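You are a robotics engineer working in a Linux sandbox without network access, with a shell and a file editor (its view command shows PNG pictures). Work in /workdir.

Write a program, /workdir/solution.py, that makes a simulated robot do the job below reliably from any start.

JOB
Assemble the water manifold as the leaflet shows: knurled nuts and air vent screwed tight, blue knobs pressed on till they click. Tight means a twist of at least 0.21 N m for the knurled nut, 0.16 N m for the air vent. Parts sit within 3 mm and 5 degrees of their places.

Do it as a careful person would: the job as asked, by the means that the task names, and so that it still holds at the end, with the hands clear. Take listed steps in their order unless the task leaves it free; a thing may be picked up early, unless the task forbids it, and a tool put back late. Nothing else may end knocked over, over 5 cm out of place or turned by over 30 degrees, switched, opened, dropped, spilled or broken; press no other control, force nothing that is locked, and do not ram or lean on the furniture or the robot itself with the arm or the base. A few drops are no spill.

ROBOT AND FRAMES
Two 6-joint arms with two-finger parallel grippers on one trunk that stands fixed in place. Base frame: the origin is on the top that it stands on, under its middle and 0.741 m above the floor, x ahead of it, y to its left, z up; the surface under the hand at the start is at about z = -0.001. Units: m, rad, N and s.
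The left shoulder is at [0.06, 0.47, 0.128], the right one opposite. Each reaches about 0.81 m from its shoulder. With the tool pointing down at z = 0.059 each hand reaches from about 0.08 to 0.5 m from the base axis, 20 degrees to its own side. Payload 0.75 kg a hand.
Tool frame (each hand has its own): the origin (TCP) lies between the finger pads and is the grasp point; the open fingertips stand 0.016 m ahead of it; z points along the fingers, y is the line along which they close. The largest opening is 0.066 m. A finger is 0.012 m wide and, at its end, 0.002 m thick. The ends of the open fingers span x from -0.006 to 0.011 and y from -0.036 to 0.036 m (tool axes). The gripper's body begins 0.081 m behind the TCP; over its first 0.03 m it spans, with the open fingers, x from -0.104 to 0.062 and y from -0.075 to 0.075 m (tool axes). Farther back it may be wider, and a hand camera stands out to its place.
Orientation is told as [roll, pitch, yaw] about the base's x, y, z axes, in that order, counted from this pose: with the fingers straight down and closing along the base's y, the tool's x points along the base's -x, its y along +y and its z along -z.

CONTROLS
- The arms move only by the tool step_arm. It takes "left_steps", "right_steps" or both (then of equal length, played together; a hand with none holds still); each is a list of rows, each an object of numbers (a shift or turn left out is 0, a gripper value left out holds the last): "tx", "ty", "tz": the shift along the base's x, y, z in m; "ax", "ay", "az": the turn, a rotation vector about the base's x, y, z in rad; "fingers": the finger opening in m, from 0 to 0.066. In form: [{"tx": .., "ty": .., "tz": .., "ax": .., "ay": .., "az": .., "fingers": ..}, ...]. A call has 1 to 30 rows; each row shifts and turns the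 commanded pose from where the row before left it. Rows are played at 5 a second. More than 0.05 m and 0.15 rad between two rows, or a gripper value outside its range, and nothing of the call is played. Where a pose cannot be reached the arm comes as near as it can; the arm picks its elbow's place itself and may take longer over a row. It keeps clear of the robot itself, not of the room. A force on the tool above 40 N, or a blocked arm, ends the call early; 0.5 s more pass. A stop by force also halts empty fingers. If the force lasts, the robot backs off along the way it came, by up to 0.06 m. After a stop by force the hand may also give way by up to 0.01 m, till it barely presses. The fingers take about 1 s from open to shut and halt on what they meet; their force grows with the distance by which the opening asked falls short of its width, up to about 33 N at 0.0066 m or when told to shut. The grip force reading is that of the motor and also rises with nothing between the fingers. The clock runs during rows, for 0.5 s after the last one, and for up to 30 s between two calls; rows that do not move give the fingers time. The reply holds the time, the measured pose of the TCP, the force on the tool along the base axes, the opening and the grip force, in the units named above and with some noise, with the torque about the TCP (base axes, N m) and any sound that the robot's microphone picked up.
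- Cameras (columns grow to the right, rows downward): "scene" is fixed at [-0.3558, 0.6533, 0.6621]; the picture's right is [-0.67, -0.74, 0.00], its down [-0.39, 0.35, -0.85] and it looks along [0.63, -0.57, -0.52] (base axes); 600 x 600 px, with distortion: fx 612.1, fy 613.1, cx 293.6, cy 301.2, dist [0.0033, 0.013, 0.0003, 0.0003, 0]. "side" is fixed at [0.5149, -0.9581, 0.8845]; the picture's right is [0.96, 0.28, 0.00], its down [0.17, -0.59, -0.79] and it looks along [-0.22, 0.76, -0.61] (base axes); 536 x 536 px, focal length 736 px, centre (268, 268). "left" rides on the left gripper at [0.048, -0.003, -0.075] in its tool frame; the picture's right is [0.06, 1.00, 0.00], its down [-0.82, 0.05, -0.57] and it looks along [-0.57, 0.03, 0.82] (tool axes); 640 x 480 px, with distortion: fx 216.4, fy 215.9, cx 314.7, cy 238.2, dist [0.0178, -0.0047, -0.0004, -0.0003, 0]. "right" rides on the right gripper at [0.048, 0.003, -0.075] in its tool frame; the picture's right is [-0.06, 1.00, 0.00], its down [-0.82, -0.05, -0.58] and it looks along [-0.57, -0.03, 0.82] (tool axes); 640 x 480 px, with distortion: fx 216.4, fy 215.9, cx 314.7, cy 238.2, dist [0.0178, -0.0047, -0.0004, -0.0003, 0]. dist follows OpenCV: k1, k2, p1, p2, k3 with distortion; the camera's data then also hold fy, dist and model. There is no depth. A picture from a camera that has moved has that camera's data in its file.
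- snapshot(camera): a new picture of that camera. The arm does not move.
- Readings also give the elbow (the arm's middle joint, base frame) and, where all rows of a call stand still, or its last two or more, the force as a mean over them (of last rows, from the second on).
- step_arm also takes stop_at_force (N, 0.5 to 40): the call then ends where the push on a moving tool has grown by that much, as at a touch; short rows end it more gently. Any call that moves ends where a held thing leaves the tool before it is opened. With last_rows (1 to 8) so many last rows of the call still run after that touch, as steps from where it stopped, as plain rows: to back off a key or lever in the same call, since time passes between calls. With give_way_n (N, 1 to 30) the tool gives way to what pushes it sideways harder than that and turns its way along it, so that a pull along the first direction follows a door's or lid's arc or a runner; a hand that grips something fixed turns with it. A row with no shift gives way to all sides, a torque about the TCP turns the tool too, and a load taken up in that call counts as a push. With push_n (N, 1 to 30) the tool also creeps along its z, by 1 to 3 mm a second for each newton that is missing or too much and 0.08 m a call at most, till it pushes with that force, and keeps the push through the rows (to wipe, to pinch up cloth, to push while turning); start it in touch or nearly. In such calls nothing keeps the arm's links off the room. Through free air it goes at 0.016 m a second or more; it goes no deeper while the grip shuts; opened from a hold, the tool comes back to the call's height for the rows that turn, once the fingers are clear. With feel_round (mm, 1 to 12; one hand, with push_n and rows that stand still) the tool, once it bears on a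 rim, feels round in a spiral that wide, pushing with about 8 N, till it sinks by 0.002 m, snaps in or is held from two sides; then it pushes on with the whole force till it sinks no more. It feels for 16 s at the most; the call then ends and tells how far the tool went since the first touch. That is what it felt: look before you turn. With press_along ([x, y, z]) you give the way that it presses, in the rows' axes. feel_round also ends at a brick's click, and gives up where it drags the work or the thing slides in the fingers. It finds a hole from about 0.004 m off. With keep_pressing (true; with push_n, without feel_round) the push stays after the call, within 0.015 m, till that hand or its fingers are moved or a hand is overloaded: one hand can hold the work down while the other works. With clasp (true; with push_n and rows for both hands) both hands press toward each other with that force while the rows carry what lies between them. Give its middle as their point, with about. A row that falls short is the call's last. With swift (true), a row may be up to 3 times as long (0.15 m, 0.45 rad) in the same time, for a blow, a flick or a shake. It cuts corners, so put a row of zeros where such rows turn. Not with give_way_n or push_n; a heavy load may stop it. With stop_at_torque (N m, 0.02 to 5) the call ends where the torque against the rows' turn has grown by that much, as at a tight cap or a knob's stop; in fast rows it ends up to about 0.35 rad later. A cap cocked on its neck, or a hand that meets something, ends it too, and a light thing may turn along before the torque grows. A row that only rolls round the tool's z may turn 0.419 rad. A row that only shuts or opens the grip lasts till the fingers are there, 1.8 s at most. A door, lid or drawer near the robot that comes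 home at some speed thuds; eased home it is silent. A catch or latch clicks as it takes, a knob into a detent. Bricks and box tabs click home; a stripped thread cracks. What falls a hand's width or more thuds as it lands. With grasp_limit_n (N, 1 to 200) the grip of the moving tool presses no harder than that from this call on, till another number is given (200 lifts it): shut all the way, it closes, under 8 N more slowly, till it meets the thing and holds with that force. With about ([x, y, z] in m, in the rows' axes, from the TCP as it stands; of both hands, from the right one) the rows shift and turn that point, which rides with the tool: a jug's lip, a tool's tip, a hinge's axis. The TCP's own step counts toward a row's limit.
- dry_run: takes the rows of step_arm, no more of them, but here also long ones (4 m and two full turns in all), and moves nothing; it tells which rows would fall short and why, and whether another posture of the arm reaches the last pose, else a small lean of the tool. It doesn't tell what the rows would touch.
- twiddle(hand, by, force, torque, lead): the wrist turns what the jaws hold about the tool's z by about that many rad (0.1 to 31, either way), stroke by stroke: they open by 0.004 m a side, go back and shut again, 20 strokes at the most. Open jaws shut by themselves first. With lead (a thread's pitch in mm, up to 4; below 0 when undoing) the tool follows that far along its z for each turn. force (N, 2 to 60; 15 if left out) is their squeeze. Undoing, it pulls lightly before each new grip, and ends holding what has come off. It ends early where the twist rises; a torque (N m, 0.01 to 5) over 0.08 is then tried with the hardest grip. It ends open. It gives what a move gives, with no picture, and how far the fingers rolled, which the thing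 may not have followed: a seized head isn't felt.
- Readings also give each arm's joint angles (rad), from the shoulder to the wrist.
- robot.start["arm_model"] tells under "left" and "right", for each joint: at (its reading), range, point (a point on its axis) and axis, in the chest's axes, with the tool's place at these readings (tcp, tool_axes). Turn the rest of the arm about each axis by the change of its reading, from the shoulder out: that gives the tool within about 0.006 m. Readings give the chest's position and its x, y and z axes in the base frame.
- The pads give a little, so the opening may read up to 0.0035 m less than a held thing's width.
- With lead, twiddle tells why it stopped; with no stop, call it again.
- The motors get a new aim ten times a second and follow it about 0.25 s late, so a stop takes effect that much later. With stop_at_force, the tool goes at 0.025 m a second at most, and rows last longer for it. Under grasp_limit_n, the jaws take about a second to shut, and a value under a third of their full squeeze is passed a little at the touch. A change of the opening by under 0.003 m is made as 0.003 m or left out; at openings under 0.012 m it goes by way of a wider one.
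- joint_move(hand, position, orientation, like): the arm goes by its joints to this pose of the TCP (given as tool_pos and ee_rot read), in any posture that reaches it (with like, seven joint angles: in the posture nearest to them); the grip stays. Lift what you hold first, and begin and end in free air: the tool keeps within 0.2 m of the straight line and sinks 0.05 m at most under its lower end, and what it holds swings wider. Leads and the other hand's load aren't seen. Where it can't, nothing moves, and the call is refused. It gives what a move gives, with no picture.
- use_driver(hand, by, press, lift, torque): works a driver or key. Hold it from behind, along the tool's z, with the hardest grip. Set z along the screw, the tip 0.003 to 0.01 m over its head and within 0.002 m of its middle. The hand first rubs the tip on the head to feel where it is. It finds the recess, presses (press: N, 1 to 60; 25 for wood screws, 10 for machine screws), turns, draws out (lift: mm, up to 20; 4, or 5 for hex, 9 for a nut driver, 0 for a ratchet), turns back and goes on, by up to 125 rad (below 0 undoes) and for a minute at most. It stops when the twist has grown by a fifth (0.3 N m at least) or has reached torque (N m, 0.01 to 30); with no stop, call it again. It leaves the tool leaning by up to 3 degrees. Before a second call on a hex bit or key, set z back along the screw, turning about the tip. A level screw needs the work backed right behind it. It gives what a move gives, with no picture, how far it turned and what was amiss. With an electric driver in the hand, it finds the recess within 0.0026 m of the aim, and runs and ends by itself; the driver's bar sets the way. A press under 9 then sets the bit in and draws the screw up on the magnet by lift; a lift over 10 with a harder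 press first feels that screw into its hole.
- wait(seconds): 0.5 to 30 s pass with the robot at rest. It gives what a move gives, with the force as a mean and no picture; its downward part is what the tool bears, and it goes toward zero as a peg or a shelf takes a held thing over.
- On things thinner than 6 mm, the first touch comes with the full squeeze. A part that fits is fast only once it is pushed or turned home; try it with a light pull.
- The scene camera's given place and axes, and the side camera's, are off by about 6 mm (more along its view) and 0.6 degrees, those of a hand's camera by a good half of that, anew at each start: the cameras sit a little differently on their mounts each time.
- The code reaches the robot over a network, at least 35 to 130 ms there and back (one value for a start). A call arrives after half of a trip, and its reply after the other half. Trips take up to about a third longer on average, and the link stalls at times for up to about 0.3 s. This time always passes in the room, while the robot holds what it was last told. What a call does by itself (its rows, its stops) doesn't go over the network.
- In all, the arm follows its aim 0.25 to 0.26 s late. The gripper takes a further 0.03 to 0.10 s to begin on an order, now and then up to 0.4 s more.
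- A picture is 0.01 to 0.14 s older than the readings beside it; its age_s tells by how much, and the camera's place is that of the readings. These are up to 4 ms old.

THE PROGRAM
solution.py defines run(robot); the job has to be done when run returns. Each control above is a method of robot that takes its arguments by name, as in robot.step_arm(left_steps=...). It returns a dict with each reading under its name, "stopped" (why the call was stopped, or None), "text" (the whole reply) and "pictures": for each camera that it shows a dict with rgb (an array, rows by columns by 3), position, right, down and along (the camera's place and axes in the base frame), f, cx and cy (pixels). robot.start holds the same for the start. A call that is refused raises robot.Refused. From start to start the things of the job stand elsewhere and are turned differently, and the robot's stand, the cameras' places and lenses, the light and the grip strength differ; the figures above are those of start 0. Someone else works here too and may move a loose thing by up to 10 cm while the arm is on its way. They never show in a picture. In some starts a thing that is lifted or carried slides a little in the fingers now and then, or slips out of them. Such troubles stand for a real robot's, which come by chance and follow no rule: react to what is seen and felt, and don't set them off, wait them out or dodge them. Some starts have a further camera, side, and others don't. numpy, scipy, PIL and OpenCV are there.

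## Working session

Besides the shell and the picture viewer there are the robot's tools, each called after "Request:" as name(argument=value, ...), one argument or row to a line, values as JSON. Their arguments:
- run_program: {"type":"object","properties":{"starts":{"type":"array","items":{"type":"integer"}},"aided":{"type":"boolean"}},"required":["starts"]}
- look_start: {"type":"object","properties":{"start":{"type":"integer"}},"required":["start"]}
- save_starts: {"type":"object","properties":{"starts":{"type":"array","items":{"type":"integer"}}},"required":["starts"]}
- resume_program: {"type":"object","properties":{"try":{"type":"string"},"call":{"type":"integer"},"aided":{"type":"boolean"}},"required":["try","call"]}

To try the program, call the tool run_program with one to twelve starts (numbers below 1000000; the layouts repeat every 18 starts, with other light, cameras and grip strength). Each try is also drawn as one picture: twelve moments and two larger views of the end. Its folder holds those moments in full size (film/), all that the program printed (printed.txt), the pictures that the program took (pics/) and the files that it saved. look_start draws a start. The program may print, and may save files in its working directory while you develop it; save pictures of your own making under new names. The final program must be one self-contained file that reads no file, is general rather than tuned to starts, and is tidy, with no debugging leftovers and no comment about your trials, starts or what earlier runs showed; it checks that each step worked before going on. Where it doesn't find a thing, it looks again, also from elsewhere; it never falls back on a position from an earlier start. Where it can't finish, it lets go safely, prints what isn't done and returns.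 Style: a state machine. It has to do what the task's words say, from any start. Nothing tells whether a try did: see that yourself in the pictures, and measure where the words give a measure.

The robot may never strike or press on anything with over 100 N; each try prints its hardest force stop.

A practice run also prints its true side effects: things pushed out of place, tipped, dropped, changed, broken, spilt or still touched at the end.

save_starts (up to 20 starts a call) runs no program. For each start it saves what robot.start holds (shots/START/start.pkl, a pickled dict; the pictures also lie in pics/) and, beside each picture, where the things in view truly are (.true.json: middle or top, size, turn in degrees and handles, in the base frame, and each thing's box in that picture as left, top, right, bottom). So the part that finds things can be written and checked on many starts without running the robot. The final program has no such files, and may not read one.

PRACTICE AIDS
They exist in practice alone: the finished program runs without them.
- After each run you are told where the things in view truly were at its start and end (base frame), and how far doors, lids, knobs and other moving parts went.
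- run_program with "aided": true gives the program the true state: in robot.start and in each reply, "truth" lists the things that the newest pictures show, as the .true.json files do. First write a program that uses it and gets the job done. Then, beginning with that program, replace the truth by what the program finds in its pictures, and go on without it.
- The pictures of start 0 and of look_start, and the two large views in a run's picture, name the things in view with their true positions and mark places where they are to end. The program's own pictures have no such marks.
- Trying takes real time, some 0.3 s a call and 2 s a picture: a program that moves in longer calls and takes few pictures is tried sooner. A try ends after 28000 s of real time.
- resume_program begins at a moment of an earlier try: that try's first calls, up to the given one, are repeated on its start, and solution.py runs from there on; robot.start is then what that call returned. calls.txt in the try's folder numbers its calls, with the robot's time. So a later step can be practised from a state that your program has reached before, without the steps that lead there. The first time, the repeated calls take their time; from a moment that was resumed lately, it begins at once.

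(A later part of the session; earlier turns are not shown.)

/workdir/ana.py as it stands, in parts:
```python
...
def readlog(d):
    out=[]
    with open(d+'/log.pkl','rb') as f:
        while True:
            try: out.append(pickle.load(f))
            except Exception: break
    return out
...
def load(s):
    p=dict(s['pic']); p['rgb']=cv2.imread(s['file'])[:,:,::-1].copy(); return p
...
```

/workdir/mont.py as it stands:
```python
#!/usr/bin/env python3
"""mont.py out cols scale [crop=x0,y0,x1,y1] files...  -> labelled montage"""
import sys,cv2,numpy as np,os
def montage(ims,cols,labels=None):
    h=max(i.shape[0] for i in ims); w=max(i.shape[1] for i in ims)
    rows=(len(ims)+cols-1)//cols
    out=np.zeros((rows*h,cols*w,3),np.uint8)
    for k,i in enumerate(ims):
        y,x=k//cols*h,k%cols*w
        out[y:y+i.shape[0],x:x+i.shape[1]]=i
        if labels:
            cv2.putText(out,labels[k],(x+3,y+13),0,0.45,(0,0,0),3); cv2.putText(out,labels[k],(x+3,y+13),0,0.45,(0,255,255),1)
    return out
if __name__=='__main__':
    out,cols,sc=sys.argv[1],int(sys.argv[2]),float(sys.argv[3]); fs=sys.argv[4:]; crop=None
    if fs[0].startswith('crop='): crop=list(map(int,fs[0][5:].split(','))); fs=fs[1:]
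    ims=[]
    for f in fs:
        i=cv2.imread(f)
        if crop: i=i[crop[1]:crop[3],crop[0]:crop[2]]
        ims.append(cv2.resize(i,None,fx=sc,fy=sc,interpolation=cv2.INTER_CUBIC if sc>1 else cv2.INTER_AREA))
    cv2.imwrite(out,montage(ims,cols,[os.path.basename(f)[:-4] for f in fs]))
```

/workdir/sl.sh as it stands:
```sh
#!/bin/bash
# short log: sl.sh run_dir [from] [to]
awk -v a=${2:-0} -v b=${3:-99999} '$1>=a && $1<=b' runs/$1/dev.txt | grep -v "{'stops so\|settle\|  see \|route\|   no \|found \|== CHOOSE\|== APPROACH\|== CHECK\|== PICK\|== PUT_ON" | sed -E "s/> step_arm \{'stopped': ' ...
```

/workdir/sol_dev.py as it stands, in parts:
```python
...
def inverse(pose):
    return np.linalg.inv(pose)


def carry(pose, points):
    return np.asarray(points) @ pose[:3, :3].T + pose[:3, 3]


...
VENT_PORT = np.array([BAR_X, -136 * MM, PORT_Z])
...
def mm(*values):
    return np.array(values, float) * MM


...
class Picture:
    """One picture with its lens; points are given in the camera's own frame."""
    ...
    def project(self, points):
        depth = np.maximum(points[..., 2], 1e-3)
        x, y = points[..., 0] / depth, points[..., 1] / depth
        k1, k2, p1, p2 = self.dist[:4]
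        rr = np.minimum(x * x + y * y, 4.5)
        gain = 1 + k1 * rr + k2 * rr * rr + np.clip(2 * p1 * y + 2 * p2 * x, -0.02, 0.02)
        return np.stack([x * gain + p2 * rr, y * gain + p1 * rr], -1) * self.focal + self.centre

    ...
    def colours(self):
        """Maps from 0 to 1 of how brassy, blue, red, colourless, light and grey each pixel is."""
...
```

```bash
cd /workdir
python3 odd.py 022 | cut -c1-150 | head -150
```

```text
# 022_start1
44 sert proud [-0.7 -0.3 2.3] F[-0.9 -0.2 11.2]
54 sert CHECK valve insert 0.70 like 0.40 up 2.2 0 err[-1.3 -1.2 1.8] t0/0
71 sert proud [0.2 -0.4 2.5] F[ 0.1 -0.2 9.3]
119 sert proud [-0.0 -0.6 2.7] F[ 3.9 -14.9 5.6]
182 nut again 0.81 err[-3.3 0.9 -0.0] t0/0 err[-3.2 1.4 -0.6] t0/0 brass 833 q 0.93
302 nut unsettled 0.3 -0.4 5.4 | -0.4 -0.1 -0.3
344 vent again 0.19 err[4.0 2.4 -0.0] t90/90 err[2.3 1.7 -0.1] t90/90 red 96 q 0.25 
367 vent CHECK air vent 0.73 like 0.17 up 3.6 1 err[1.1 -0.1 -1.3] t1/0
400 vent tighten 0.19 0.24 0.22 0.27 0.24 0.26 0.3 0.35 w 28.6 after 18.6
421 knob proud [1.4 -0.4 3.2] F[ 1.3 0.5 15.8]
423 knob proud [1.2 -0.3 -4.5] F[0. 2.7 3.1]
504 knob proud [-1.0 0.3 -4.3] F[ 0.8 -5.2 0.5]
# 022_start10
42 sert proud [-0.3 -0.8 2.3] F[-1.2 -1.8 7.4]
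50 sert CHECK valve insert 0.65 like 0.44 up 7.1 3 err[-1.2 -0.6 2.2] t3/5
62 sert CHECK valve insert 0.61 like 0.44 up 2.2 1 err[-1.3 -0.2 2.5] t1/0
125 sert proud [-0.6 -0.5 2.9] F[ 0.4 -0.6 10.1]
294 nut TROUBLE no knurled nut is in sight
359 nut tighten 0.35 0.62 w 30.4 after 19.1
383 vent proud [-1.5 0.4 4.2] F[-0.5 -0.3 10.5]
391 vent CHECK air vent 0.72 like 0.44 up 4.2 1 err[0.8 0.9 -0.5] t1/0
424 vent tighten 0.19 0.19 0.23 0.23 0.22 0.19 0.27 0.3 w 28.6 after 18.6
439 knob l e knob [-158.6 -120.9 7.5] t18 -> ASIDE [-210.0 65.0 1.5] c13.0 p-14 lean 9/14 open 53
450 knob route 57 crowd 334
453 knob held 0.62 [3.1 0.1 18.1] change [0.4 0.1 6.9] 1.9 err[-1.2 0.3 -0.2] t2/1
465 knob r e knob [-71.2 -197.3 9.5] t0 -> ASIDE [10.0 -110.0 9.5] c48.1 p-22 lean 22/22 open 53
473 knob unsettled 1.6 -0.3 0.5 | 0.1 -0.4 -0.0
486 knob unsettled -1.1 0.6 -5.8 | -0.5 0.1 -0.1
497 knob again: unseen 0.72 err[-1.0 -0.1 -0.3] t0/0
497 knob l e knob [10.0 -110.0 9.5] t0 -> ASIDE [90.0 -20.0 9.5] c9.7 p-22 lean 22/22 open 53
548 knob unsettled -1.5 1.8 -1.9 | 0.4 0.6 -0.0
602 knob again: unseen 0.23 err[-6.1 -3.7 -0.5] t0/0
602 knob TROUBLE the valve knob is not where it was
636 knob proud [-0.0 -0.5 4.1] F[ 0. -0.2 19.5]
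638 knob proud [-0.2 0.5 -5.3] F[-0.5 1.5 0.2]
# 022_start11
29 sert again: unseen 0.72 err[0.2 1.7 1.0] t0/0
31 sert again: unseen 0.64 err[0.4 1.3 1.0] t0/0
31 sert l insert [-162.4 82.6 15.0] t0 -> ASIDE [7.5 -60.0 23.0] c13.6 p22 lean 22/22 open 29
67 sert proud [1.1 -0.7 3.3] F[-1.3 4.9 12.2]
69 sert proud [4.3 -1.9 -2.7] F[-2.2 -4.3 -1.2]
75 sert CHECK valve insert 0.63 like 0.41 up 8.3 7 err[-0.7 1.7 2.7] t7/9
89 sert CHECK valve insert 0.61 like 0.37 up 4.1 2 err[-0.3 1.5 1.8] t2/1
120 sert proud [-0.1 0.3 3.9] F[ 0. -2. 19.5]
182 nut l ed nut [155.4 246.6 6.4] t23 -> ASIDE [50.0 77.5 8.0] c13.7 p29 lean 7/29 open 48
205 nut r ed nut [153.9 -69.1 6.9] t30 -> ASIDE [-210.0 -122.5 0.0] c14.4 p29 lean 7/29 open 48
279 nut tighten 0.11 0.16 0.21 0.19 0.21 0.07 0.13 0.16 0.09 0.16 0.25 0.3 0.28 w 30.3 after 18.9
343 nut tighten 0.35 0.54 w 30.3 after 19.5
403 nut tighten 0.06 0.04 0.04 0.07 0.11 0.09 0.13 0.16 0.14 0.2 0.25 0.24 0.36 w 30.1 after 18.9
473 nut tighten 0.06 0.1 0.1 0.18 0.16 0.12 0.1 0.21 0.19 0.21 0.28 0.32 0.31 w 30.3 after 19.1
488 nut TROUBLE no air vent is in sight
503 nut TROUBLE no air vent is in sight
519 nut TROUBLE no air vent is in sight
534 nut TROUBLE no air vent is in sight
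550 nut TROUBLE no air vent is in sight
566 nut TROUBLE no air vent is in sight
582 nut TROUBLE no air vent is in sight
599 vent again: unseen 0.19 err[-0.5 0.3 2.4] t102/90
599 vent TROUBLE the air vent is not where it was
615 vent TROUBLE no air vent is in sight
# 022_start13
40 sert proud [0.3 -0.6 2.3] F[ 0.8 -0.6 8.4]
48 sert CHECK valve insert 0.72 like 0.48 up 6.3 5 err[1.0 0.9 -0.5] t5/4
336 vent again 0.22 err[-2.2 -2.1 1.6] t82/90 err[-0.9 -2.8 1.7] t82/90 red 105 q 0.
364 vent CHECK air vent 0.72 like 0.21 up 3.5 1 err[-0.1 1.0 -2.4] t1/0
398 knob gone valve knob [0.5 -244.9 9.5] -0.8399999737739563
398 knob again: unseen 0.00 (no truth)
400 knob gone valve knob [37.8 -187.9 9.5] -0.5174094438552856
400 knob again: unseen 0.05 err[-15.5 -19.1 -0.5] t0/0
440 knob unsettled 2.0 0.4 0.6 | 0.0 -0.8 -0.2
472 knob proud [0.6 -0.6 3.5] F[ 2.5 -3. 17. ]
474 knob proud [-0.4 -0.1 -5.5] F[ 2.1 -5.5 5.8]
# 022_start41
63 sert proud [0.0 -0.6 2.7] F[ 0.6 -0.8 9.5]
110 sert proud [-0.2 0.2 3.3] F[ 2.6 -2.9 -1.9]
122 nut l ed nut [164.2 6.1 5.1] t23 -> ASIDE [50.0 127.5 8.0] c15.9 p-45 lean 22/45 open 48
282 nut tighten 0.36 0.49 w 30.2 after 19.4
338 vent again: unseen 0.65 err[2.3 1.3 0.3] t0/0
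383 vent TROUBLE the air vent is not on its port
399 vent TROUBLE no air vent is in sight
415 vent TROUBLE no air vent is in sight
430 vent TROUBLE no air vent is in sight
446 vent TROUBLE no air vent is in sight
461 vent TROUBLE no air vent is in sight
477 vent TROUBLE no air vent is in reach
493 vent TROUBLE no air vent is in sight
509 vent TROUBLE no air vent is in sight
# 022_start6
48 sert CHECK valve insert 0.69 like 0.44 up 9.8 2 err[0.6 0.3 0.1] t2/2
110 sert l insert [140.4 90.9 23.0] t0 -> ASIDE [35.0 -22.5 23.0] c9.9 p-22 lean 22/22 open 29
159 nut again: unseen 0.96 err[0.7 -0.0 -0.3] t18/19
168 nut TROUBLE the knurled nut is not seen clearly
187 nut l ed nut [160.1 238.3 5.1] t23 -> ASIDE [-210.0 112.5 0.0] c19.3 p-45 lean 22/45 open 48
219 nut again 0.31 err[-2.0 -0.2 -0.3] t90/90 err[-0.2 -0.5 -0.4] t90/90 brass 853 
225 nut again 0.30 err[-0.2 0.9 -0.3] t90/90 err[-0.8 -0.3 -0.3] t90/90 brass 849 q
225 nut TROUBLE the knurled nut is not seen clearly
247 nut l ed nut [-201.6 125.0 7.7] t89 -> ASIDE [-210.0 -27.5 3.5] c19.7 p45 lean 45/30 open 48
410 nut tighten 0.28 0.38 0.49 w 30.1 after 19.5
492 vent CHECK air vent 0.79 like 0.37 up 3.6 1 err[0.1 0.8 -1.2] t1/0
539 knob proud [0.3 -0.5 3.3] F[ 1.4 0.9 17.2]
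541 knob proud [-0.6 -0.4 -5.3] F[-0.5 -1.6 1.2]
# 022_start8
87 sert proud [0.3 -0.6 2.8] F[ 4.2 -7.3 10.8]
97 sert CHECK valve insert 0.69 like 0.44 up 3.6 0 err[0.4 0.2 0.5] t0/1
111 sert proud [-0.4 0.0 3.7] F[ 4.1 -15.9 4.6]
121 sert CHECK valve insert 0.70 like 0.45 up 5.3 3 err[0.0 0.3 1.6] t3/4
139 nut l ed nut [154.6 255.2 6.6] t23 -> ASIDE [7.5 352.5 0.0] c13.3 p29 lean 7/29 open 48
180 nut stroke 5.39 w 30.6 [2.9 0.2 4.0] [ 0.7 0.3 -0.2] 0.02
196 nut stroke 3.29 e grew by the amount aske w 30.6 [2.2 3.1 2.9] [-1.2 3.2 -2.1] -0.02
270 nut TROUBLE the fingers missed the knurled nut
332 nut tighten 0.05 0.12 0.1 0.06 0.11 0.1 0.14 0.11 0.15 0.16 0.19 0.12 0.15 w 30.2 after 10.1
343 nut stroke 3.34 e grew by the amount aske w 31.2 [-0.2 3.2 -3.5] [-1.3 2.6 1.3] 0.03
357 nut tighten 0.08 0.09 0.09 0.1 0.14 0.18 0.17 0.14 0.17 0.16 0.18 0.17 0.29 w 30.0 after 18.9
386 nut tighten 0.03 0.06 0.06 0.06 0.1 0.09 0.13 0.12 0.14 0.12 0.2 0.18 0.21 w 30.0 after 0.2
392 nut stroke 0.14 e grew by the amount aske w 30.6 [0.2 -3.1 -1.8] [ 0.1 -0.8 0.4] 0.11
395 nut tighten 0.37 0.37 w 30.2 after 0.3
414 nut proud [1.5 -0.7 9.8] F[ 1.1 -3.8 15.7]
452 vent again: unseen 0.38 err[1.4 0.7 -0.8] t89/90
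452 vent TROUBLE the air vent is not where it was
474 vent again 0.26 err[1.8 0.8 3.3] t107/90 err[0.5 1.2 3.1] t107/90 red 30 q 0.32 
490 vent proud [-0.9 0.2 6.2] F[-2.2 -4.6 13.8]
498 vent CHECK air vent 0.73 like 0.19 up 3.3 1 err[1.8 0.9 -1.7] t1/0
535 vent tighten 0.07 0.13 0.16 0.21 0.18 0.23 0.25 0.24 0.28 0.24 0.27 0.33 w 28.7 after 18.7
580 knob proud [-0.3 1.0 4.5] F[ 2. 3. 17.1]
582 knob proud [0.6 -0.1 -5.8] F[-0.4 -0.6 4.1]
617 knob r e knob [-79.3 -243.2 9.5] t0 -> ASIDE [-210.0 -10.0 1.5] c13.6 p7 lean 7/7 open 53
# 022_start9
90 sert proud [0.3 -0.2 3.1] F[ 4.5 -14.9 3.8]
103 sert l insert [-39.3 197.6 23.0] t0 -> ASIDE [42.5 5.0 23.0] c6.3 p0 lean 0/0 open 29
294 nut l ed nut [1.3 180.4 8.0] t0 -> ASIDE [72.5 -27.5 8.0] c9.0 p-22 lean 22/22 open 48
365 nut tighten 0.04 0.1 0.09 0.11 0.15 0.17 0.18 0.22 0.28 0.32 0.33 w 30.2 after 19.0
372 vent again 0.26 err[-1.8 -0.1 1.6] t82/90 err[-1.2 0.7 1.4] t85/90 red 214 q 0.5
395 vent CHECK air vent 0.65 like 0.34 up 2.8 1 err[0.1 0.7 -2.2] t1/0
428 vent tighten 0.1 0.14 0.17 0.21 0.24 0.24 0.29 0.27 w 28.5 after 18.6
435 knob r e knob [156.2 -189.2 7.9] t23 -> ASIDE [90.0 -170.0 9.5] c8.1 p-22 lean 0/22 open 53
465 knob proud [0.1 -0.2 4.1] F[ 1.6 2.2 18.6]
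467 knob proud [-0.9 -0.1 -5.1] F[ 0.2 -1.2 1.4]
547 knob proud [-1.0 0.6 4.1] F[-0.6 0.9 16.4]
549 knob proud [-0.5 -0.2 -4.8] F[-1.8 -4.2 1. ]
```

```bash
cd /workdir && ./sl.sh 022_start41 338 400 | cut -c1-170 | head -60; ls runs/022_start41/dbg | tail -8; ./sl.sh 022_start11 483 520 | cut -c1-170 | head -50; ls runs/022_start11/dbg | tail -5; ls runs/022_start11/pics | tail -14
```

```text
338 again: unseen 0.65 err[2.3 1.3 0.3] t0/0
344 width 28.7 33.4 [3.4 0.6 11.7]
347 heldfit 0.57
347 held 0.57 [3.0 -0.2 12.7] change [-0.4 -0.2 1.0] -0.4 err[0.8 0.5 -0.4] t0/0
349 proud [0.5 -0.4 -1.0] [0. 0.4 6.3]
350 == SCREW t718 real 1272 cpu 35
356 stroke 5.39 w 29.0 [0.1 -2.4 4.9] [-4.5 -7.1 -0.1] 0.13
361 stroke 5.39 w 29.0 [0.1 -0.4 3.4] [-1.3 -3.8 0.2] 0.09
366 stroke 5.39 w 29.0 [0.2 -1.3 2.8] [-0.4 -0.8 -0.4] 0.11
371 > the torque grew by the amount asked
372 stroke 2.43 e grew by the amount aske w 29.0 [-0.4 -0.0 1.9] [1.1 2.9 0.1] -0.03
378 tighten 0.23 0.25 0.25 0.27 0.31 w 28.7
383 CHECK air vent 0.72 like 0.02 up -1.2 1 err[1.3 0.4 -1.0] t1/0
383 TROUBLE the air vent is not on its port
383 == RECOVER t786 real 1449 cpu 36
384 == SURVEY t787 real 1450 cpu 36
399 TROUBLE no air vent is in sight
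399 == RECOVER t812 real 1472 cpu 39
400 == SURVEY t815 real 1473 cpu 39
0254_held.jpg
0287_check.jpg
0293_hover.jpg
0303_held.jpg
0336_check.jpg
0338_hover.jpg
0347_held.jpg
0383_check.jpg
483 tighten 0.29 0.32 0.41 w 30.3
488 CHECK knurled nut 0.79 like 0.72 up 0.2 1 err[0.2 1.6 0.5] t1/0
488 TROUBLE no air vent is in sight
488 == RECOVER t993 real 1618 cpu 45
489 == SURVEY t994 real 1619 cpu 45
503 TROUBLE no air vent is in sight
503 == RECOVER t1024 real 1642 cpu 47
504 == SURVEY t1026 real 1643 cpu 47
519 TROUBLE no air vent is in sight
519 == RECOVER t1057 real 1667 cpu 50
520 == SURVEY t1059 real 1668 cpu 50
0418_check.jpg
0423_hover.jpg
0433_held.jpg
0488_check.jpg
0599_hover.jpg
655_right.json
655_right.png
658_right.json
658_right.png
660_right.json
660_right.png
662_right.json
662_right.png
667_left.json
667_left.png
669_left.json
669_left.png
671_left.json
671_left.png
```

```bash
cd /workdir && cat exp/off.py exp/t3.py exp/s1.py; grep -n "vent" runs/022_start11/dev.txt | head -24 | cut -c1-170; python3 mont.py v/a.png 2 1 runs/022_start41/dbg/0383_check.jpg runs/022_start11/dbg/0599_hover.jpg
```

```text
import sys; sys.path.insert(0,'/workdir')
from sol_dev import *
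import ana, sol_dev
class Fake:
    def __init__(s,d):
        s.start,s.shots=ana.shots(d)
        for c in s.start['pictures']: s.start['pictures'][c]['rgb']=np.zeros((9,9,3),np.uint8)
        s.link=Link(s); s.arms={h:Arm(s.link,h) for h in('left','right')}
    def at(s,k):
        s.k=k; sh=s.shots[k]; s.link.reply=sh['state']; return s.arms[sh['cam']]
    def snapshot(s,camera): return {'pictures':{camera:ana.load(s.shots[s.k])}}
def truths(start,T=None):
    B=ana.board_true(start['truth']); out=[]
    for t in (T or start['truth']):
        k=[k for k in KINDS if k.name==t['name']]
        if k: out.append((k[0],carry(inverse(B),t['centre']),t.get('tilt') or 0,t))
    return out
def views(d):
    start,shots=ana.shots(d); notes={n:data for n,name,tag,data in ana.readlog(d) if name=='note' and tag=='cam'}
    for s in shots:
        if s['n'] in notes:
            side,cam,mount=notes[s['n']][:3]; p=Picture(ana.load(s)); p.camera=cam; p.fits=[]; p.n=s['n']; p.bar=None; p.truth=s['truth']
            p.free=p.outside([carry(inverse(mount),h) for h in finger_hulls(s['state'][side+'_width'])],3); yield start,p
def grid(ims,cols,path):
    ims=list(ims); ims+=[ims[0]*0]*(-len(ims)%cols); cv2.imwrite(path,np.vstack([np.hstack(ims[i:i+cols]) for i in range(0,len(ims),cols)]))
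from off import *
import glob,time
sol_dev.QUIET='-v' not in sys.argv; Q=[]
for d in [a for a in sys.argv[1:] if a[0]!='-']:
    V=list(views(d)); start=V[0][0]; t=time.time(); W=[View(p,BAR.solids) for _,p in V]; t1=time.time()-t
    P=find_parts(W); T=truths(start); print(d,len(P),'t %.1f %.1f'%(t1,time.time()-t)); used=set()
    for p in P:
        i=int(np.argmin([length(p.middle-c[1]) for c in T])); k,c,tilt,_=T[i]; ok=k is p.kind and length(c-p.middle)<.004 and abs(tilt-p.tilt/DEG)<12
        if k is p.kind and length(c-p.middle)<.02: used.add(i)
        if not ok or '-v' in sys.argv: print('  ','ok ' if ok else 'BAD',p.kind.name,fmt(p.middle),'%d'%(p.tilt/DEG),'|',k.name[-4:],tilt,fmt(p.middle-c),p.info)
        if ok: Q.append((k.name,float(p.info.split()[3]),p.rival[0],length(c-p.middle)/MM))
    for i in set(range(len(T)))-used: print('   MISS',T[i][0].name,fmt(T[i][1]),T[i][2])
for k in KINDS: print(k.name,np.percentile([q[1:] for q in Q if q[0]==k.name] or [[0]*3],[0,10,50,90,100],axis=0).T.round(2).tolist())
import sys,glob,re; sys.path.insert(0,'/workdir/exp')
from off import *
sol_dev.QUIET=True
ims=[]
for d in sorted(glob.glob('runs/01[78]_*')):
    lines={}
    for l in open(d+'/dev.txt'):
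        m=re.match(r'(\d+)\s+CHECK (\w+ \w+)',l)
        if m: lines[int(m.group(1))]=[k for k in KINDS if k.name==m.group(2)][0]
    notes={n:data for n,name,tag,data in ana.readlog(d) if name=='note' and tag=='cam'}
    for start,p in views(d):
        if p.n not in lines: continue
        kind=lines[p.n]; side,cam,mount,bar=notes[p.n][:4]; tool=cam@inverse(mount)
        b=Bench(); b.bar=bar; T=truths(start,p.truth)
        def there(s):
            h=b.at_level(s,s.kind.home_z); c=[t for t in T if t[0] is s.kind and length(t[1]-h.middle)<.012]; return c[0] if c else None
        seats=sorted([s for s in b.seats if s.kind is kind],key=lambda s:length((s.middle-tool[:3,3])[:2]))
        for s in b.seats:
            if KINDS.index(s.kind)<KINDS.index(kind): b.fill(s)
        out=''
        tests=seats[:2]
        nxt={INSERT:NUT,NUT:KNOB}.get(kind)
        for s in tests+([Part(nxt,seats[0].middle)] if nxt else []):
            if s.kind is nxt: b.fill(seats[0])
            home=b.at_level(s,s.kind.home_z); p.fits=[]; part,score=fit_seated(p,home,b.fixed_solids); t=there(s)
            r,sh,w=View(p,[]).likeness(s.kind,part.middle[None],part.axis[None])[:,0]
            out+=' | %s %s s%.2f like %.2f lev %.1f t%.0f'%(s.kind.name[-4:],'YES %.0f'%(t[1][2]/MM) if t else 'no    ',score,r/max(sh,1),part.middle[2]/MM-bar[2,3]/MM,part.tilt/DEG)
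        print(d[7:],p.n,out)
26:24    no air vent [58.1 -19.1 26.5] red 22 q -0.71 shows 0.54 rival -1590.55 air vent 90
392:488 TROUBLE no air vent is in sight
424:503 TROUBLE no air vent is in sight
461:519 TROUBLE no air vent is in sight
504:534 TROUBLE no air vent is in sight
544:550 TROUBLE no air vent is in sight
586:566 TROUBLE no air vent is in sight
619:582 TROUBLE no air vent is in sight
643:597   found air vent [193.0 -208.2 9.4] 102 err[-1.3 2.3 2.4] t102/90 red 20 q 0.43 shows 1.00 rival -0.87 air vent 0
651:597   move r r vent [193.0 -208.2 9.4] t101 -> ASIDE [90.0 -105.0 15.0] cost 16.5 pitch -112 lean 10/22 open 47
657:599 TROUBLE the air vent is not where it was
695:615 TROUBLE no air vent is in sight
```

View /workdir/v/a.png

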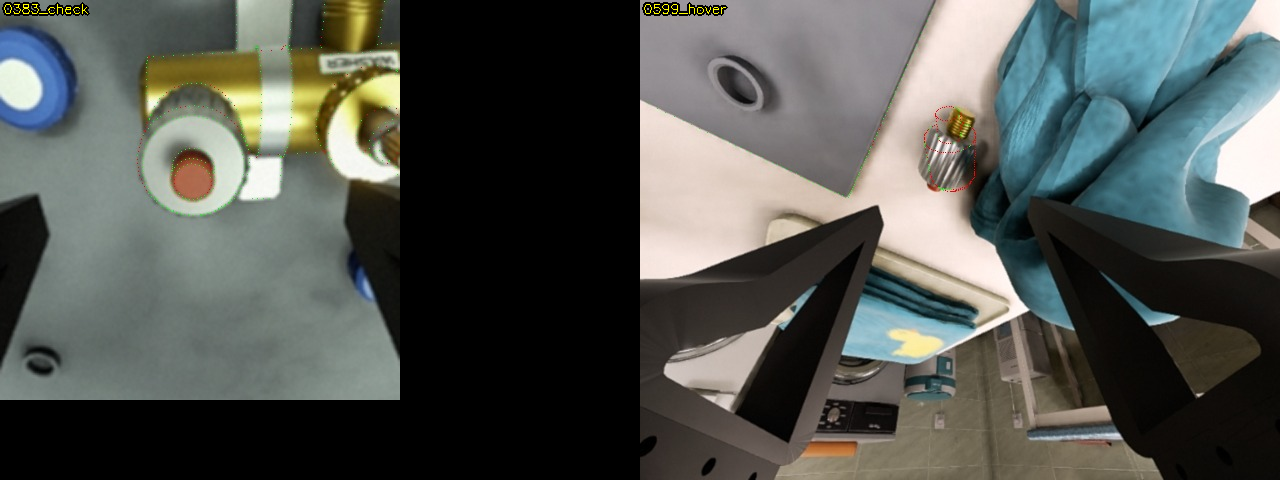

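```bash
cd /workdir && cat ana.py | head -60; cat > exp/c1.py <<'E'
# colour statistics of the vent's cap, knobs, brass: normalised as in Picture.colours
import sys,glob,re; sys.path.insert(0,'/workdir/exp')
from off import *
sol_dev.QUIET=True
ims=[]
for d in sorted(glob.glob('runs/02[12]_*')):
    ns=[int(l.split()[0]) for l in open(d+'/dev.txt') if 'CHECK air vent' in l]
    notes={n:data for n,name,tag,data in ana.readlog(d) if name=='note' and tag=='cam'}
    start,shots=ana.shots(d)
    for s in shots:
        if s['n'] in ns[-1:]:
            side,cam,mount,bar=notes[s['n']][:4]; p=Picture(ana.load(s))
            rgb = cv2.GaussianBlur(p.rgb, (0, 0), 1.0); few = rgb[::4, ::4].reshape(-1, 3)
            middling = np.vstack([few[(few.min(1) > 0.15) & (few.max(1) < 0.97)], np.ones(3, np.float32)])
            rgb = rgb / np.median(middling / middling[:, 1:2], axis=0) / np.float32(np.percentile(few[:, 1], 95))
            px=p.project(carry(inverse(cam)@bar,VENT_PORT+mm(0,0,14+26.5))).astype(int); r,g,b=rgb[px[1],px[0]]
            out='%s cap %.2f %.2f %.2f hue %.2f sat %.2f red %.2f brass %.2f'%(d[5:],r,g,b,(g-b)/(r-b),(r-g)/(r+.06),p.colours['red'][px[1],px[0]],p.colours['brass'][px[1],px[0]])
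            P=p.project(carry(inverse(cam)@bar,mm(*[(-70+x,y,30+np.sqrt(18**2-x*x)) for x in range(-16,17) for y in range(-150,-120)]))).astype(int)
            c=rgb[P[:,1],P[:,0]]; c=c[(c[:,0]-c[:,2])/(c[:,0]+.06)>.3]
            print(out,'| bar hue',np.percentile((c[:,1]-c[:,2])/(c[:,0]-c[:,2]),[2,10,50,90]).round(2))
E
OMP_NUM_THREADS=1 python3 exp/c1.py
```

```text
import pickle,glob,os,cv2,numpy as np
from scipy.spatial.transform import Rotation as Rot
np.set_printoptions(precision=4,suppress=True,linewidth=170)
def readlog(d):
    out=[]
    with open(d+'/log.pkl','rb') as f:
        while True:
            try: out.append(pickle.load(f))
            except Exception: break
    return out
def shots(d):
    """list of dict(n, cam, pic(with file), state)"""
    L=readlog(d); files=sorted([f for f in glob.glob(d+'/pics/*.png') if not os.path.basename(f).startswith('000_')],key=lambda f:int(os.path.basename(f).split('_')[0]))
    out=[];state=None;k=0
    for n,name,kw,r in L:
        if name=='note': continue
        if 'left_tool_pos' in r: state=r
        if name=='snapshot':
            if k>=len(files): break
            assert files[k].endswith(kw['camera']+'.png'),(files[k],kw)
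            out.append(dict(n=n,cam=kw['camera'],pic=dict(r['pictures'][kw['camera']]),file=files[k],state=state,truth=r.get('truth'))); k+=1
    return L[0][3],out
def load(s):
    p=dict(s['pic']); p['rgb']=cv2.imread(s['file'])[:,:,::-1].copy(); return p
def T4(R,p):
    T=np.eye(4);T[:3,:3]=R;T[:3,3]=p;return T
def board_true(truth):
    b=[t for t in truth if t['name']=='water manifold board'][0]
    return T4(Rot.from_euler('z',b['yaw']+90,degrees=True).as_matrix(),b['centre'])
def camT(p): return T4(Rot.from_matrix(np.c_[p['right'],p['down'],p['along']]).as_matrix(),p['position'])
def proj(p,T,P):
    X=(P-T[:3,3])@T[:3,:3]; x=X[...,0]/X[...,2]; y=X[...,1]/X[...,2]; k1,k2,p1,p2,k3=p.get('dist',[0]*5); r=x*x+y*y; g=1+k1*r+k2*r*r
    return np.stack([p['f']*(x*g+2*p1*x*y+p2*(r+2*x*x))+p['cx'],p.get('fy',p['f'])*(y*g+p1*(r+2*y*y)+2*p2*x*y)+p['cy']],-1)
def ortho(p,T,z,xr,yr,res,grid=0.01):
    X,Y=np.meshgrid(np.arange(*xr,res),np.arange(*yr,res),indexing='ij')
    uv=proj(p,T,np.stack([X,Y,X*0+z],-1)).astype(np.float32)
    im=cv2.remap(p['rgb'][:,:,::-1].copy(),uv[...,0],uv[...,1],cv2.INTER_CUBIC)
    for y in np.arange(np.ceil(yr[0]/grid),yr[1]/grid):
        c=int(round((y*grid-yr[0])/res))
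        for x in np.arange(np.ceil(xr[0]/grid),xr[1]/grid):
            r=int(round((x*grid-xr[0])/res)); cv2.circle(im,(c,r),1,(0,0,255),-1)
            if y==np.ceil(yr[0]/grid) and x%2==0: cv2.putText(im,'%d'%round(x*grid*1000),(c,r),0,0.4,(0,0,255))
        if y%2==0: cv2.putText(im,'%d'%round(y*grid*1000),(c-10,12),0,0.4,(0,0,255))
    return im
021_start36 cap 0.85 0.45 0.35 hue 0.19 sat 0.44 red 0.56 brass 0.64 | bar hue [0.17 0.76 0.77 0.84]
021_start38 cap 0.96 0.55 0.46 hue 0.17 sat 0.40 red 0.78 brass 0.42 | bar hue [0.15 0.18 0.58 0.66]
021_start40 cap 1.00 0.41 0.43 hue -0.04 sat 0.56 red 1.00 brass 0.00 | bar hue [-0.05 -0.01  0.63  0.7 ]
021_start43 cap 1.03 0.43 0.41 hue 0.04 sat 0.55 red 1.00 brass 0.00 | bar hue [0.01 0.03 0.56 0.65]
021_start48 cap 0.99 0.51 0.53 hue -0.05 sat 0.46 red 1.00 brass 0.00 | bar hue [0.55 0.59 0.6  0.68]
022_start1 cap 1.00 0.56 0.45 hue 0.21 sat 0.41 red 0.53 brass 0.67 | bar hue [0.2  0.66 0.67 0.75]
022_start10 cap 1.11 0.53 0.59 hue -0.12 sat 0.50 red 1.00 brass 0.00 | bar hue [-0.14  0.62  0.64  0.7 ]
022_start13 cap 0.93 0.46 0.35 hue 0.18 sat 0.48 red 0.53 brass 0.62 | bar hue [0.66 0.66 0.67 0.79]
022_start41 cap 0.97 0.54 0.42 hue 0.22 sat 0.42 red 0.44 brass 0.76 | bar hue [0.22 0.22 0.72 0.79]
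022_start6 cap 1.04 0.53 0.44 hue 0.15 sat 0.47 red 0.79 brass 0.34 | bar hue [0.15 0.17 0.59 0.7 ]
022_start8 cap 1.00 0.54 0.43 hue 0.20 sat 0.43 red 0.52 brass 0.68 | bar hue [0.18 0.2  0.56 0.63]
022_start9 cap 0.99 0.47 0.51 hue -0.09 sat 0.49 red 1.00 brass 0.00 | bar hue [0.58 0.63 0.65 0.74]
```

```bash
cd /workdir && python3 - <<'E'
import cv2,numpy as np
fs=['022_start1/dbg/0344','022_start13/dbg/0336','022_start8/dbg/0452','022_start8/dbg/0474','022_start9/dbg/0372','022_start6/dbg/0159','022_start6/dbg/0219','022_start10/dbg/0602']
ims=[]
for f in fs:
    im=cv2.imread('runs/'+f+'_hover.jpg')[60:260,220:420]; im=cv2.resize(im,None,fx=2,fy=2,interpolation=cv2.INTER_CUBIC); cv2.putText(im,f[4:],(3,15),0,.5,(0,255,255)); ims.append(im)
cv2.imwrite('v/a.png',np.vstack([np.hstack(ims[:4]),np.hstack(ims[4:])]))
E
```

```text
(no output)
```

View /workdir/v/a.png

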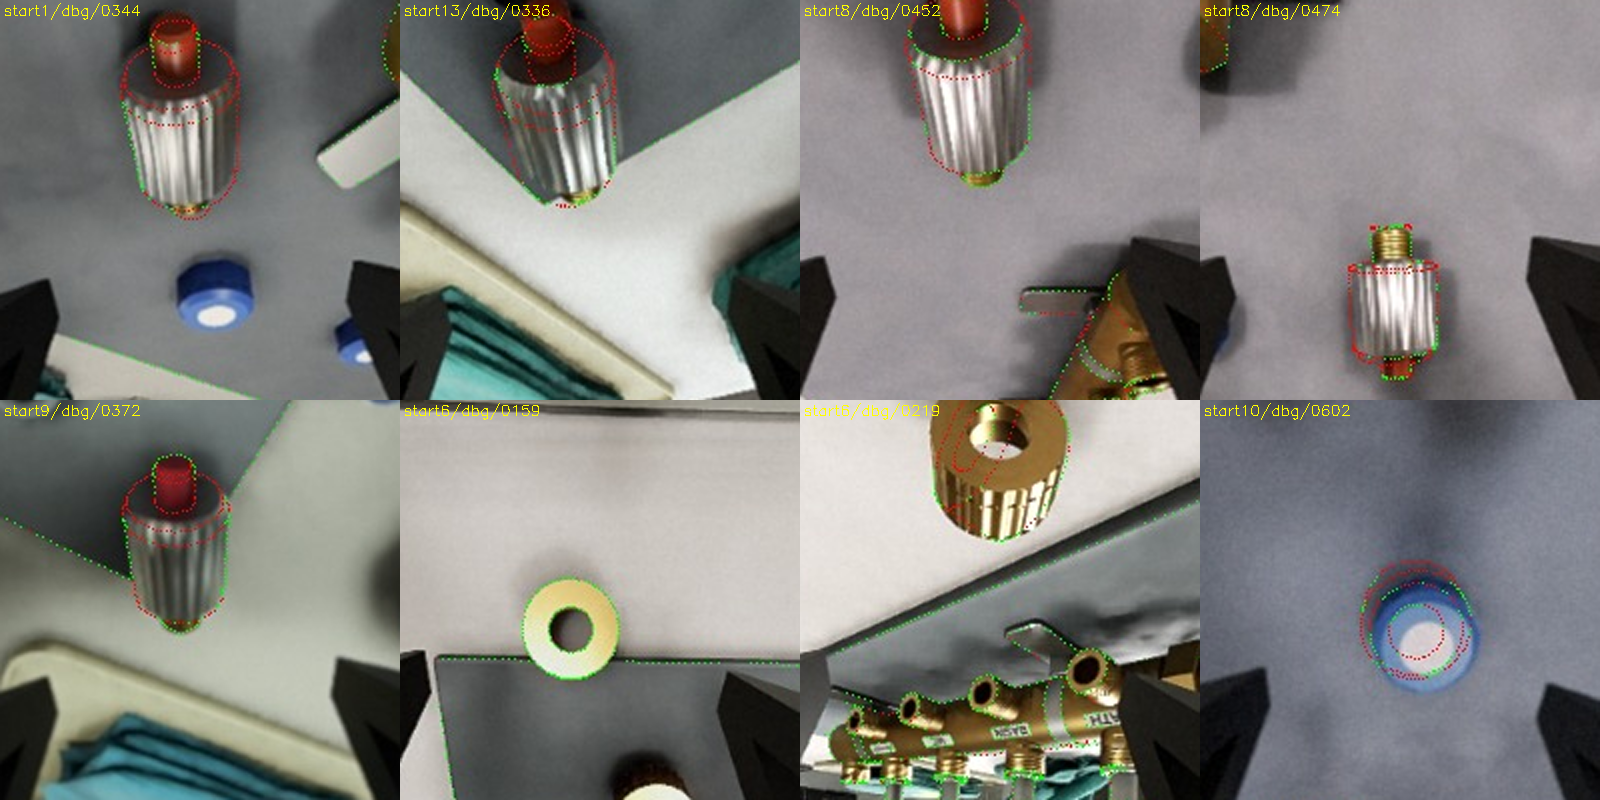

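```bash
cd /workdir && cat sl.sh; awk '$1>=150 && $1<=275' runs/022_start6/dev.txt | grep -v " see \| settle \|found\| route \|  > " | cut -c1-175 | head -90
```

```text
#!/bin/bash
# short log: sl.sh run_dir [from] [to]
awk -v a=${2:-0} -v b=${3:-99999} '$1>=a && $1<=b' runs/$1/dev.txt | grep -v "{'stops so\|settle\|  see \|route\|   no \|found \|== CHOOSE\|== APPROACH\|== CHECK\|== PICK\|== PUT_ON" | sed -E "s/> step_arm \{'stopped': 'stopped in row [0-9]+ \((left|right) hand\): /> /; s/it sank and bears again.*since the first touch': /SANK /; s/> step_arm \{'the (left|right) tool went since the first touch': /> FELT /; s/, 'stopped in row.*'heard'/ heard/; s/, 'stopped in row.*//; s/; the commanded pose is now the measured one'//; s/ +/ /g" | cut -c1-${W:-130}
152   CHECK valve insert 0.69 like 0.44 up 0.3 1 err[-0.3 -0.6 0.4] t1/1
152 == CHOOSE t303 real 309 cpu 12
152 == APPROACH t303 real 313 cpu 15
152   move l ed nut [160.2 237.5 5.1] t23 -> ASIDE [7.5 15.0 8.0] cost 18.1 pitch 29 lean 7/29 open 48
159    no knurled nut [161.0 238.8 5.1] brass 396 q 0.27 shows 1.00 rival 0.87 knurled nut 90
159   again: unseen 0.96 err[0.7 -0.0 -0.3] t18/19
159   move l ed nut [161.1 239.5 4.7] t18 -> ASIDE [-210.0 112.5 0.0] cost 18.5 pitch -37 lean 19/37 open 48
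162   again 0.61 err[-0.3 -0.4 0.3] t157/19 err[0.0 -0.2 -0.1] t160/19 brass 931 q 0.95 shows 1.00 rival 0.98 knurled nut 23
162   move l ed nut [160.5 239.3 4.9] t160 -> ASIDE [-210.0 112.5 8.2] cost 52.0 pitch -142 lean 18/45 open 48
165   again 0.90 err[0.7 -0.6 0.1] t16/19 err[0.3 -0.5 -0.2] t19/19 brass 801 q 0.77 shows 1.00 rival 0.80 knurled nut 69
165   move l ed nut [160.8 239.0 4.8] t19 -> ASIDE [-210.0 112.5 0.0] cost 18.4 pitch -37 lean 18/37 open 48
168   again 0.59 err[-0.2 -0.1 0.3] t157/19 err[-0.1 -0.1 -0.3] t160/19 brass 928 q 0.93 shows 1.00 rival 1.00 knurled nut 23
168 TROUBLE the knurled nut is not seen clearly
168 == RECOVER t360 real 359 cpu 22
169 == SURVEY t363 real 361 cpu 22
183    no air vent [14.8 242.1 15.0] red 23 q -0.05 shows 0.87 rival -1038.37 air vent 0
183    no valve insert [111.4 -382.6 15.0] brass 152 q -0.03 shows 0.78 rival -16.27 valve insert 104
183    no knurled nut [19.4 242.8 8.0] brass 142 q 0.25 shows 0.95 rival 0.81 knurled nut 90
183    no knurled nut [19.3 242.2 8.0] brass 112 q 0.25 shows 0.95 rival 0.79 knurled nut 90
183    no knurled nut [19.7 242.1 8.0] brass 107 q 0.25 shows 0.95 rival 0.78 knurled nut 90
183    no knurled nut [19.5 242.8 8.0] brass 105 q 0.25 shows 0.95 rival 0.79 knurled nut 90
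183    no knurled nut [166.9 -394.9 0.0] brass 69 q 0.32 shows 0.82 rival 0.71 knurled nut 90
183    no knurled nut [19.2 242.2 8.0] brass 56 q 0.26 shows 0.95 rival 0.77 knurled nut 90
183    no knurled nut [167.6 -395.2 0.0] brass 41 q 0.32 shows 0.82 rival 0.75 knurled nut 90
183    no valve insert [105.7 -362.3 2.9] brass 22 q 0.04 shows 0.98 rival -3.26 valve insert 0
183    no knurled nut [19.2 242.1 8.0] brass 18 q 0.26 shows 0.95 rival 0.78 knurled nut 90
183 == CHOOSE t390 real 386 cpu 25
183 == APPROACH t390 real 386 cpu 26
183   move l ed nut [160.1 238.3 5.1] t23 -> ASIDE [-210.0 112.5 0.0] cost 19.3 pitch -45 lean 22/45 open 48
187   again 0.60 err[-0.8 -0.7 0.3] t157/19 err[-0.4 -0.8 -0.3] t160/19 brass 919 q 0.93 shows 1.00 rival 1.00 knurled nut 23
187 == PICK t407 real 400 cpu 28
195   width 31.0 32.4 [2.2 0.1 12.0]
196 == SET_ASIDE t421 real 410 cpu 28
199   heldfit 0.59
199   held 0.49 [2.1 -0.0 13.2] change [-0.1 -0.0 1.2] -0.4 err[0.5 0.3 -0.3] t98/81
206 == CHOOSE t446 real 438 cpu 30
206 == APPROACH t446 real 440 cpu 32
206   move r ed nut [-210.0 112.5 8.2] t97 -> ASIDE [5.0 -177.5 15.4] cost 56.5 pitch 82 lean 15/44 open 48
212    no air vent [-170.6 115.0 9.9] red 15 q -0.46 shows 1.00 rival -2768.70 air vent 0
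212   again 0.72 err[-1.1 0.0 -0.3] t90/90 err[-0.7 -0.0 -0.3] t90/90 brass 853 q 0.95 shows 1.00 rival 0.80 knurled nut 0
212   move l ed nut [-202.5 124.1 7.7] t90 -> ASIDE [-210.0 -27.5 3.5] cost 19.2 pitch 45 lean 45/30 open 48
219   again 0.31 err[-2.0 -0.2 -0.3] t90/90 err[-0.2 -0.5 -0.4] t90/90 brass 853 q 0.76 shows 1.00 rival 0.86 knurled nut 0
219   move l ed nut [-201.9 123.6 7.6] t89 -> ASIDE [-210.0 112.5 7.4] cost 51.1 pitch -75 lean 20/37 open 48
222   again 0.88 err[0.4 -0.8 -0.3] t90/90 err[-0.2 -0.2 -0.3] t90/90 brass 569 q 0.83 shows 1.00 rival 0.27 valve insert 112
222   move l ed nut [-202.0 123.9 7.7] t89 -> ASIDE [7.5 -5.0 11.5] cost 18.7 pitch 45 lean 44/30 open 48
225   again 0.30 err[-0.2 0.9 -0.3] t90/90 err[-0.8 -0.3 -0.3] t90/90 brass 849 q 0.73 shows 1.00 rival 0.85 knurled nut 0
225 TROUBLE the knurled nut is not seen clearly
225 == RECOVER t518 real 497 cpu 39
226 == SURVEY t520 real 498 cpu 39
242    no air vent [34.1 112.7 26.5] red 22 q -0.67 shows 1.00 rival -2522.98 air vent 90
242    no valve knob [48.1 -237.2 18.3] blue 20 q 0.21 shows 0.05 rival 0.00 valve knob 0
242    no knurled nut [165.6 -393.0 0.0] brass 187 q 0.34 shows 0.91 rival 0.87 knurled nut 90
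242    no valve insert [104.5 -355.9 3.0] brass 146 q 0.04 shows 0.90 rival -8.03 valve insert 0
242    no knurled nut [166.1 -393.6 0.0] brass 136 q 0.34 shows 0.91 rival 0.87 knurled nut 90
242    no valve insert [104.5 -356.1 2.9] brass 61 q 0.06 shows 0.89 rival -6.17 valve insert 0
242    no valve insert [129.1 -390.7 0.9] brass 48 q 0.01 shows 0.47 rival -2.35 valve insert 0
242 == CHOOSE t555 real 527 cpu 42
242 == APPROACH t555 real 528 cpu 44
242   move l ed nut [-201.6 125.0 7.7] t89 -> ASIDE [-210.0 -27.5 3.5] cost 19.7 pitch 45 lean 45/30 open 48
247   again 0.76 err[-1.3 0.9 -0.3] t90/90 err[-0.3 0.0 -0.4] t90/90 brass 851 q 0.68 shows 1.00 rival 0.90 knurled nut 0
247 == PICK t575 real 543 cpu 45
255   width 30.7 32.8 [2.0 0.0 12.2]
256 == SET_ASIDE t588 real 553 cpu 45
259   heldfit 0.92
259   held 0.92 [1.5 -0.1 12.6] change [-0.6 -0.1 0.5] -0.3 err[0.4 0.1 -0.6] t15/15
266 == CHOOSE t610 real 580 cpu 46
266 == APPROACH t610 real 581 cpu 46
266   move l ed nut [19.1 244.0 8.0] t0 -> seat 100 cost 1.9 pitch 0 lean 0/0 open 48
270   again 0.80 err[1.1 -0.4 -0.0] t0/0 err[0.9 -0.5 -0.0] t0/0 brass 878 q 0.96 shows 1.00 rival 0.75 knurled nut 180
270 == PICK t620 real 589 cpu 47
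```

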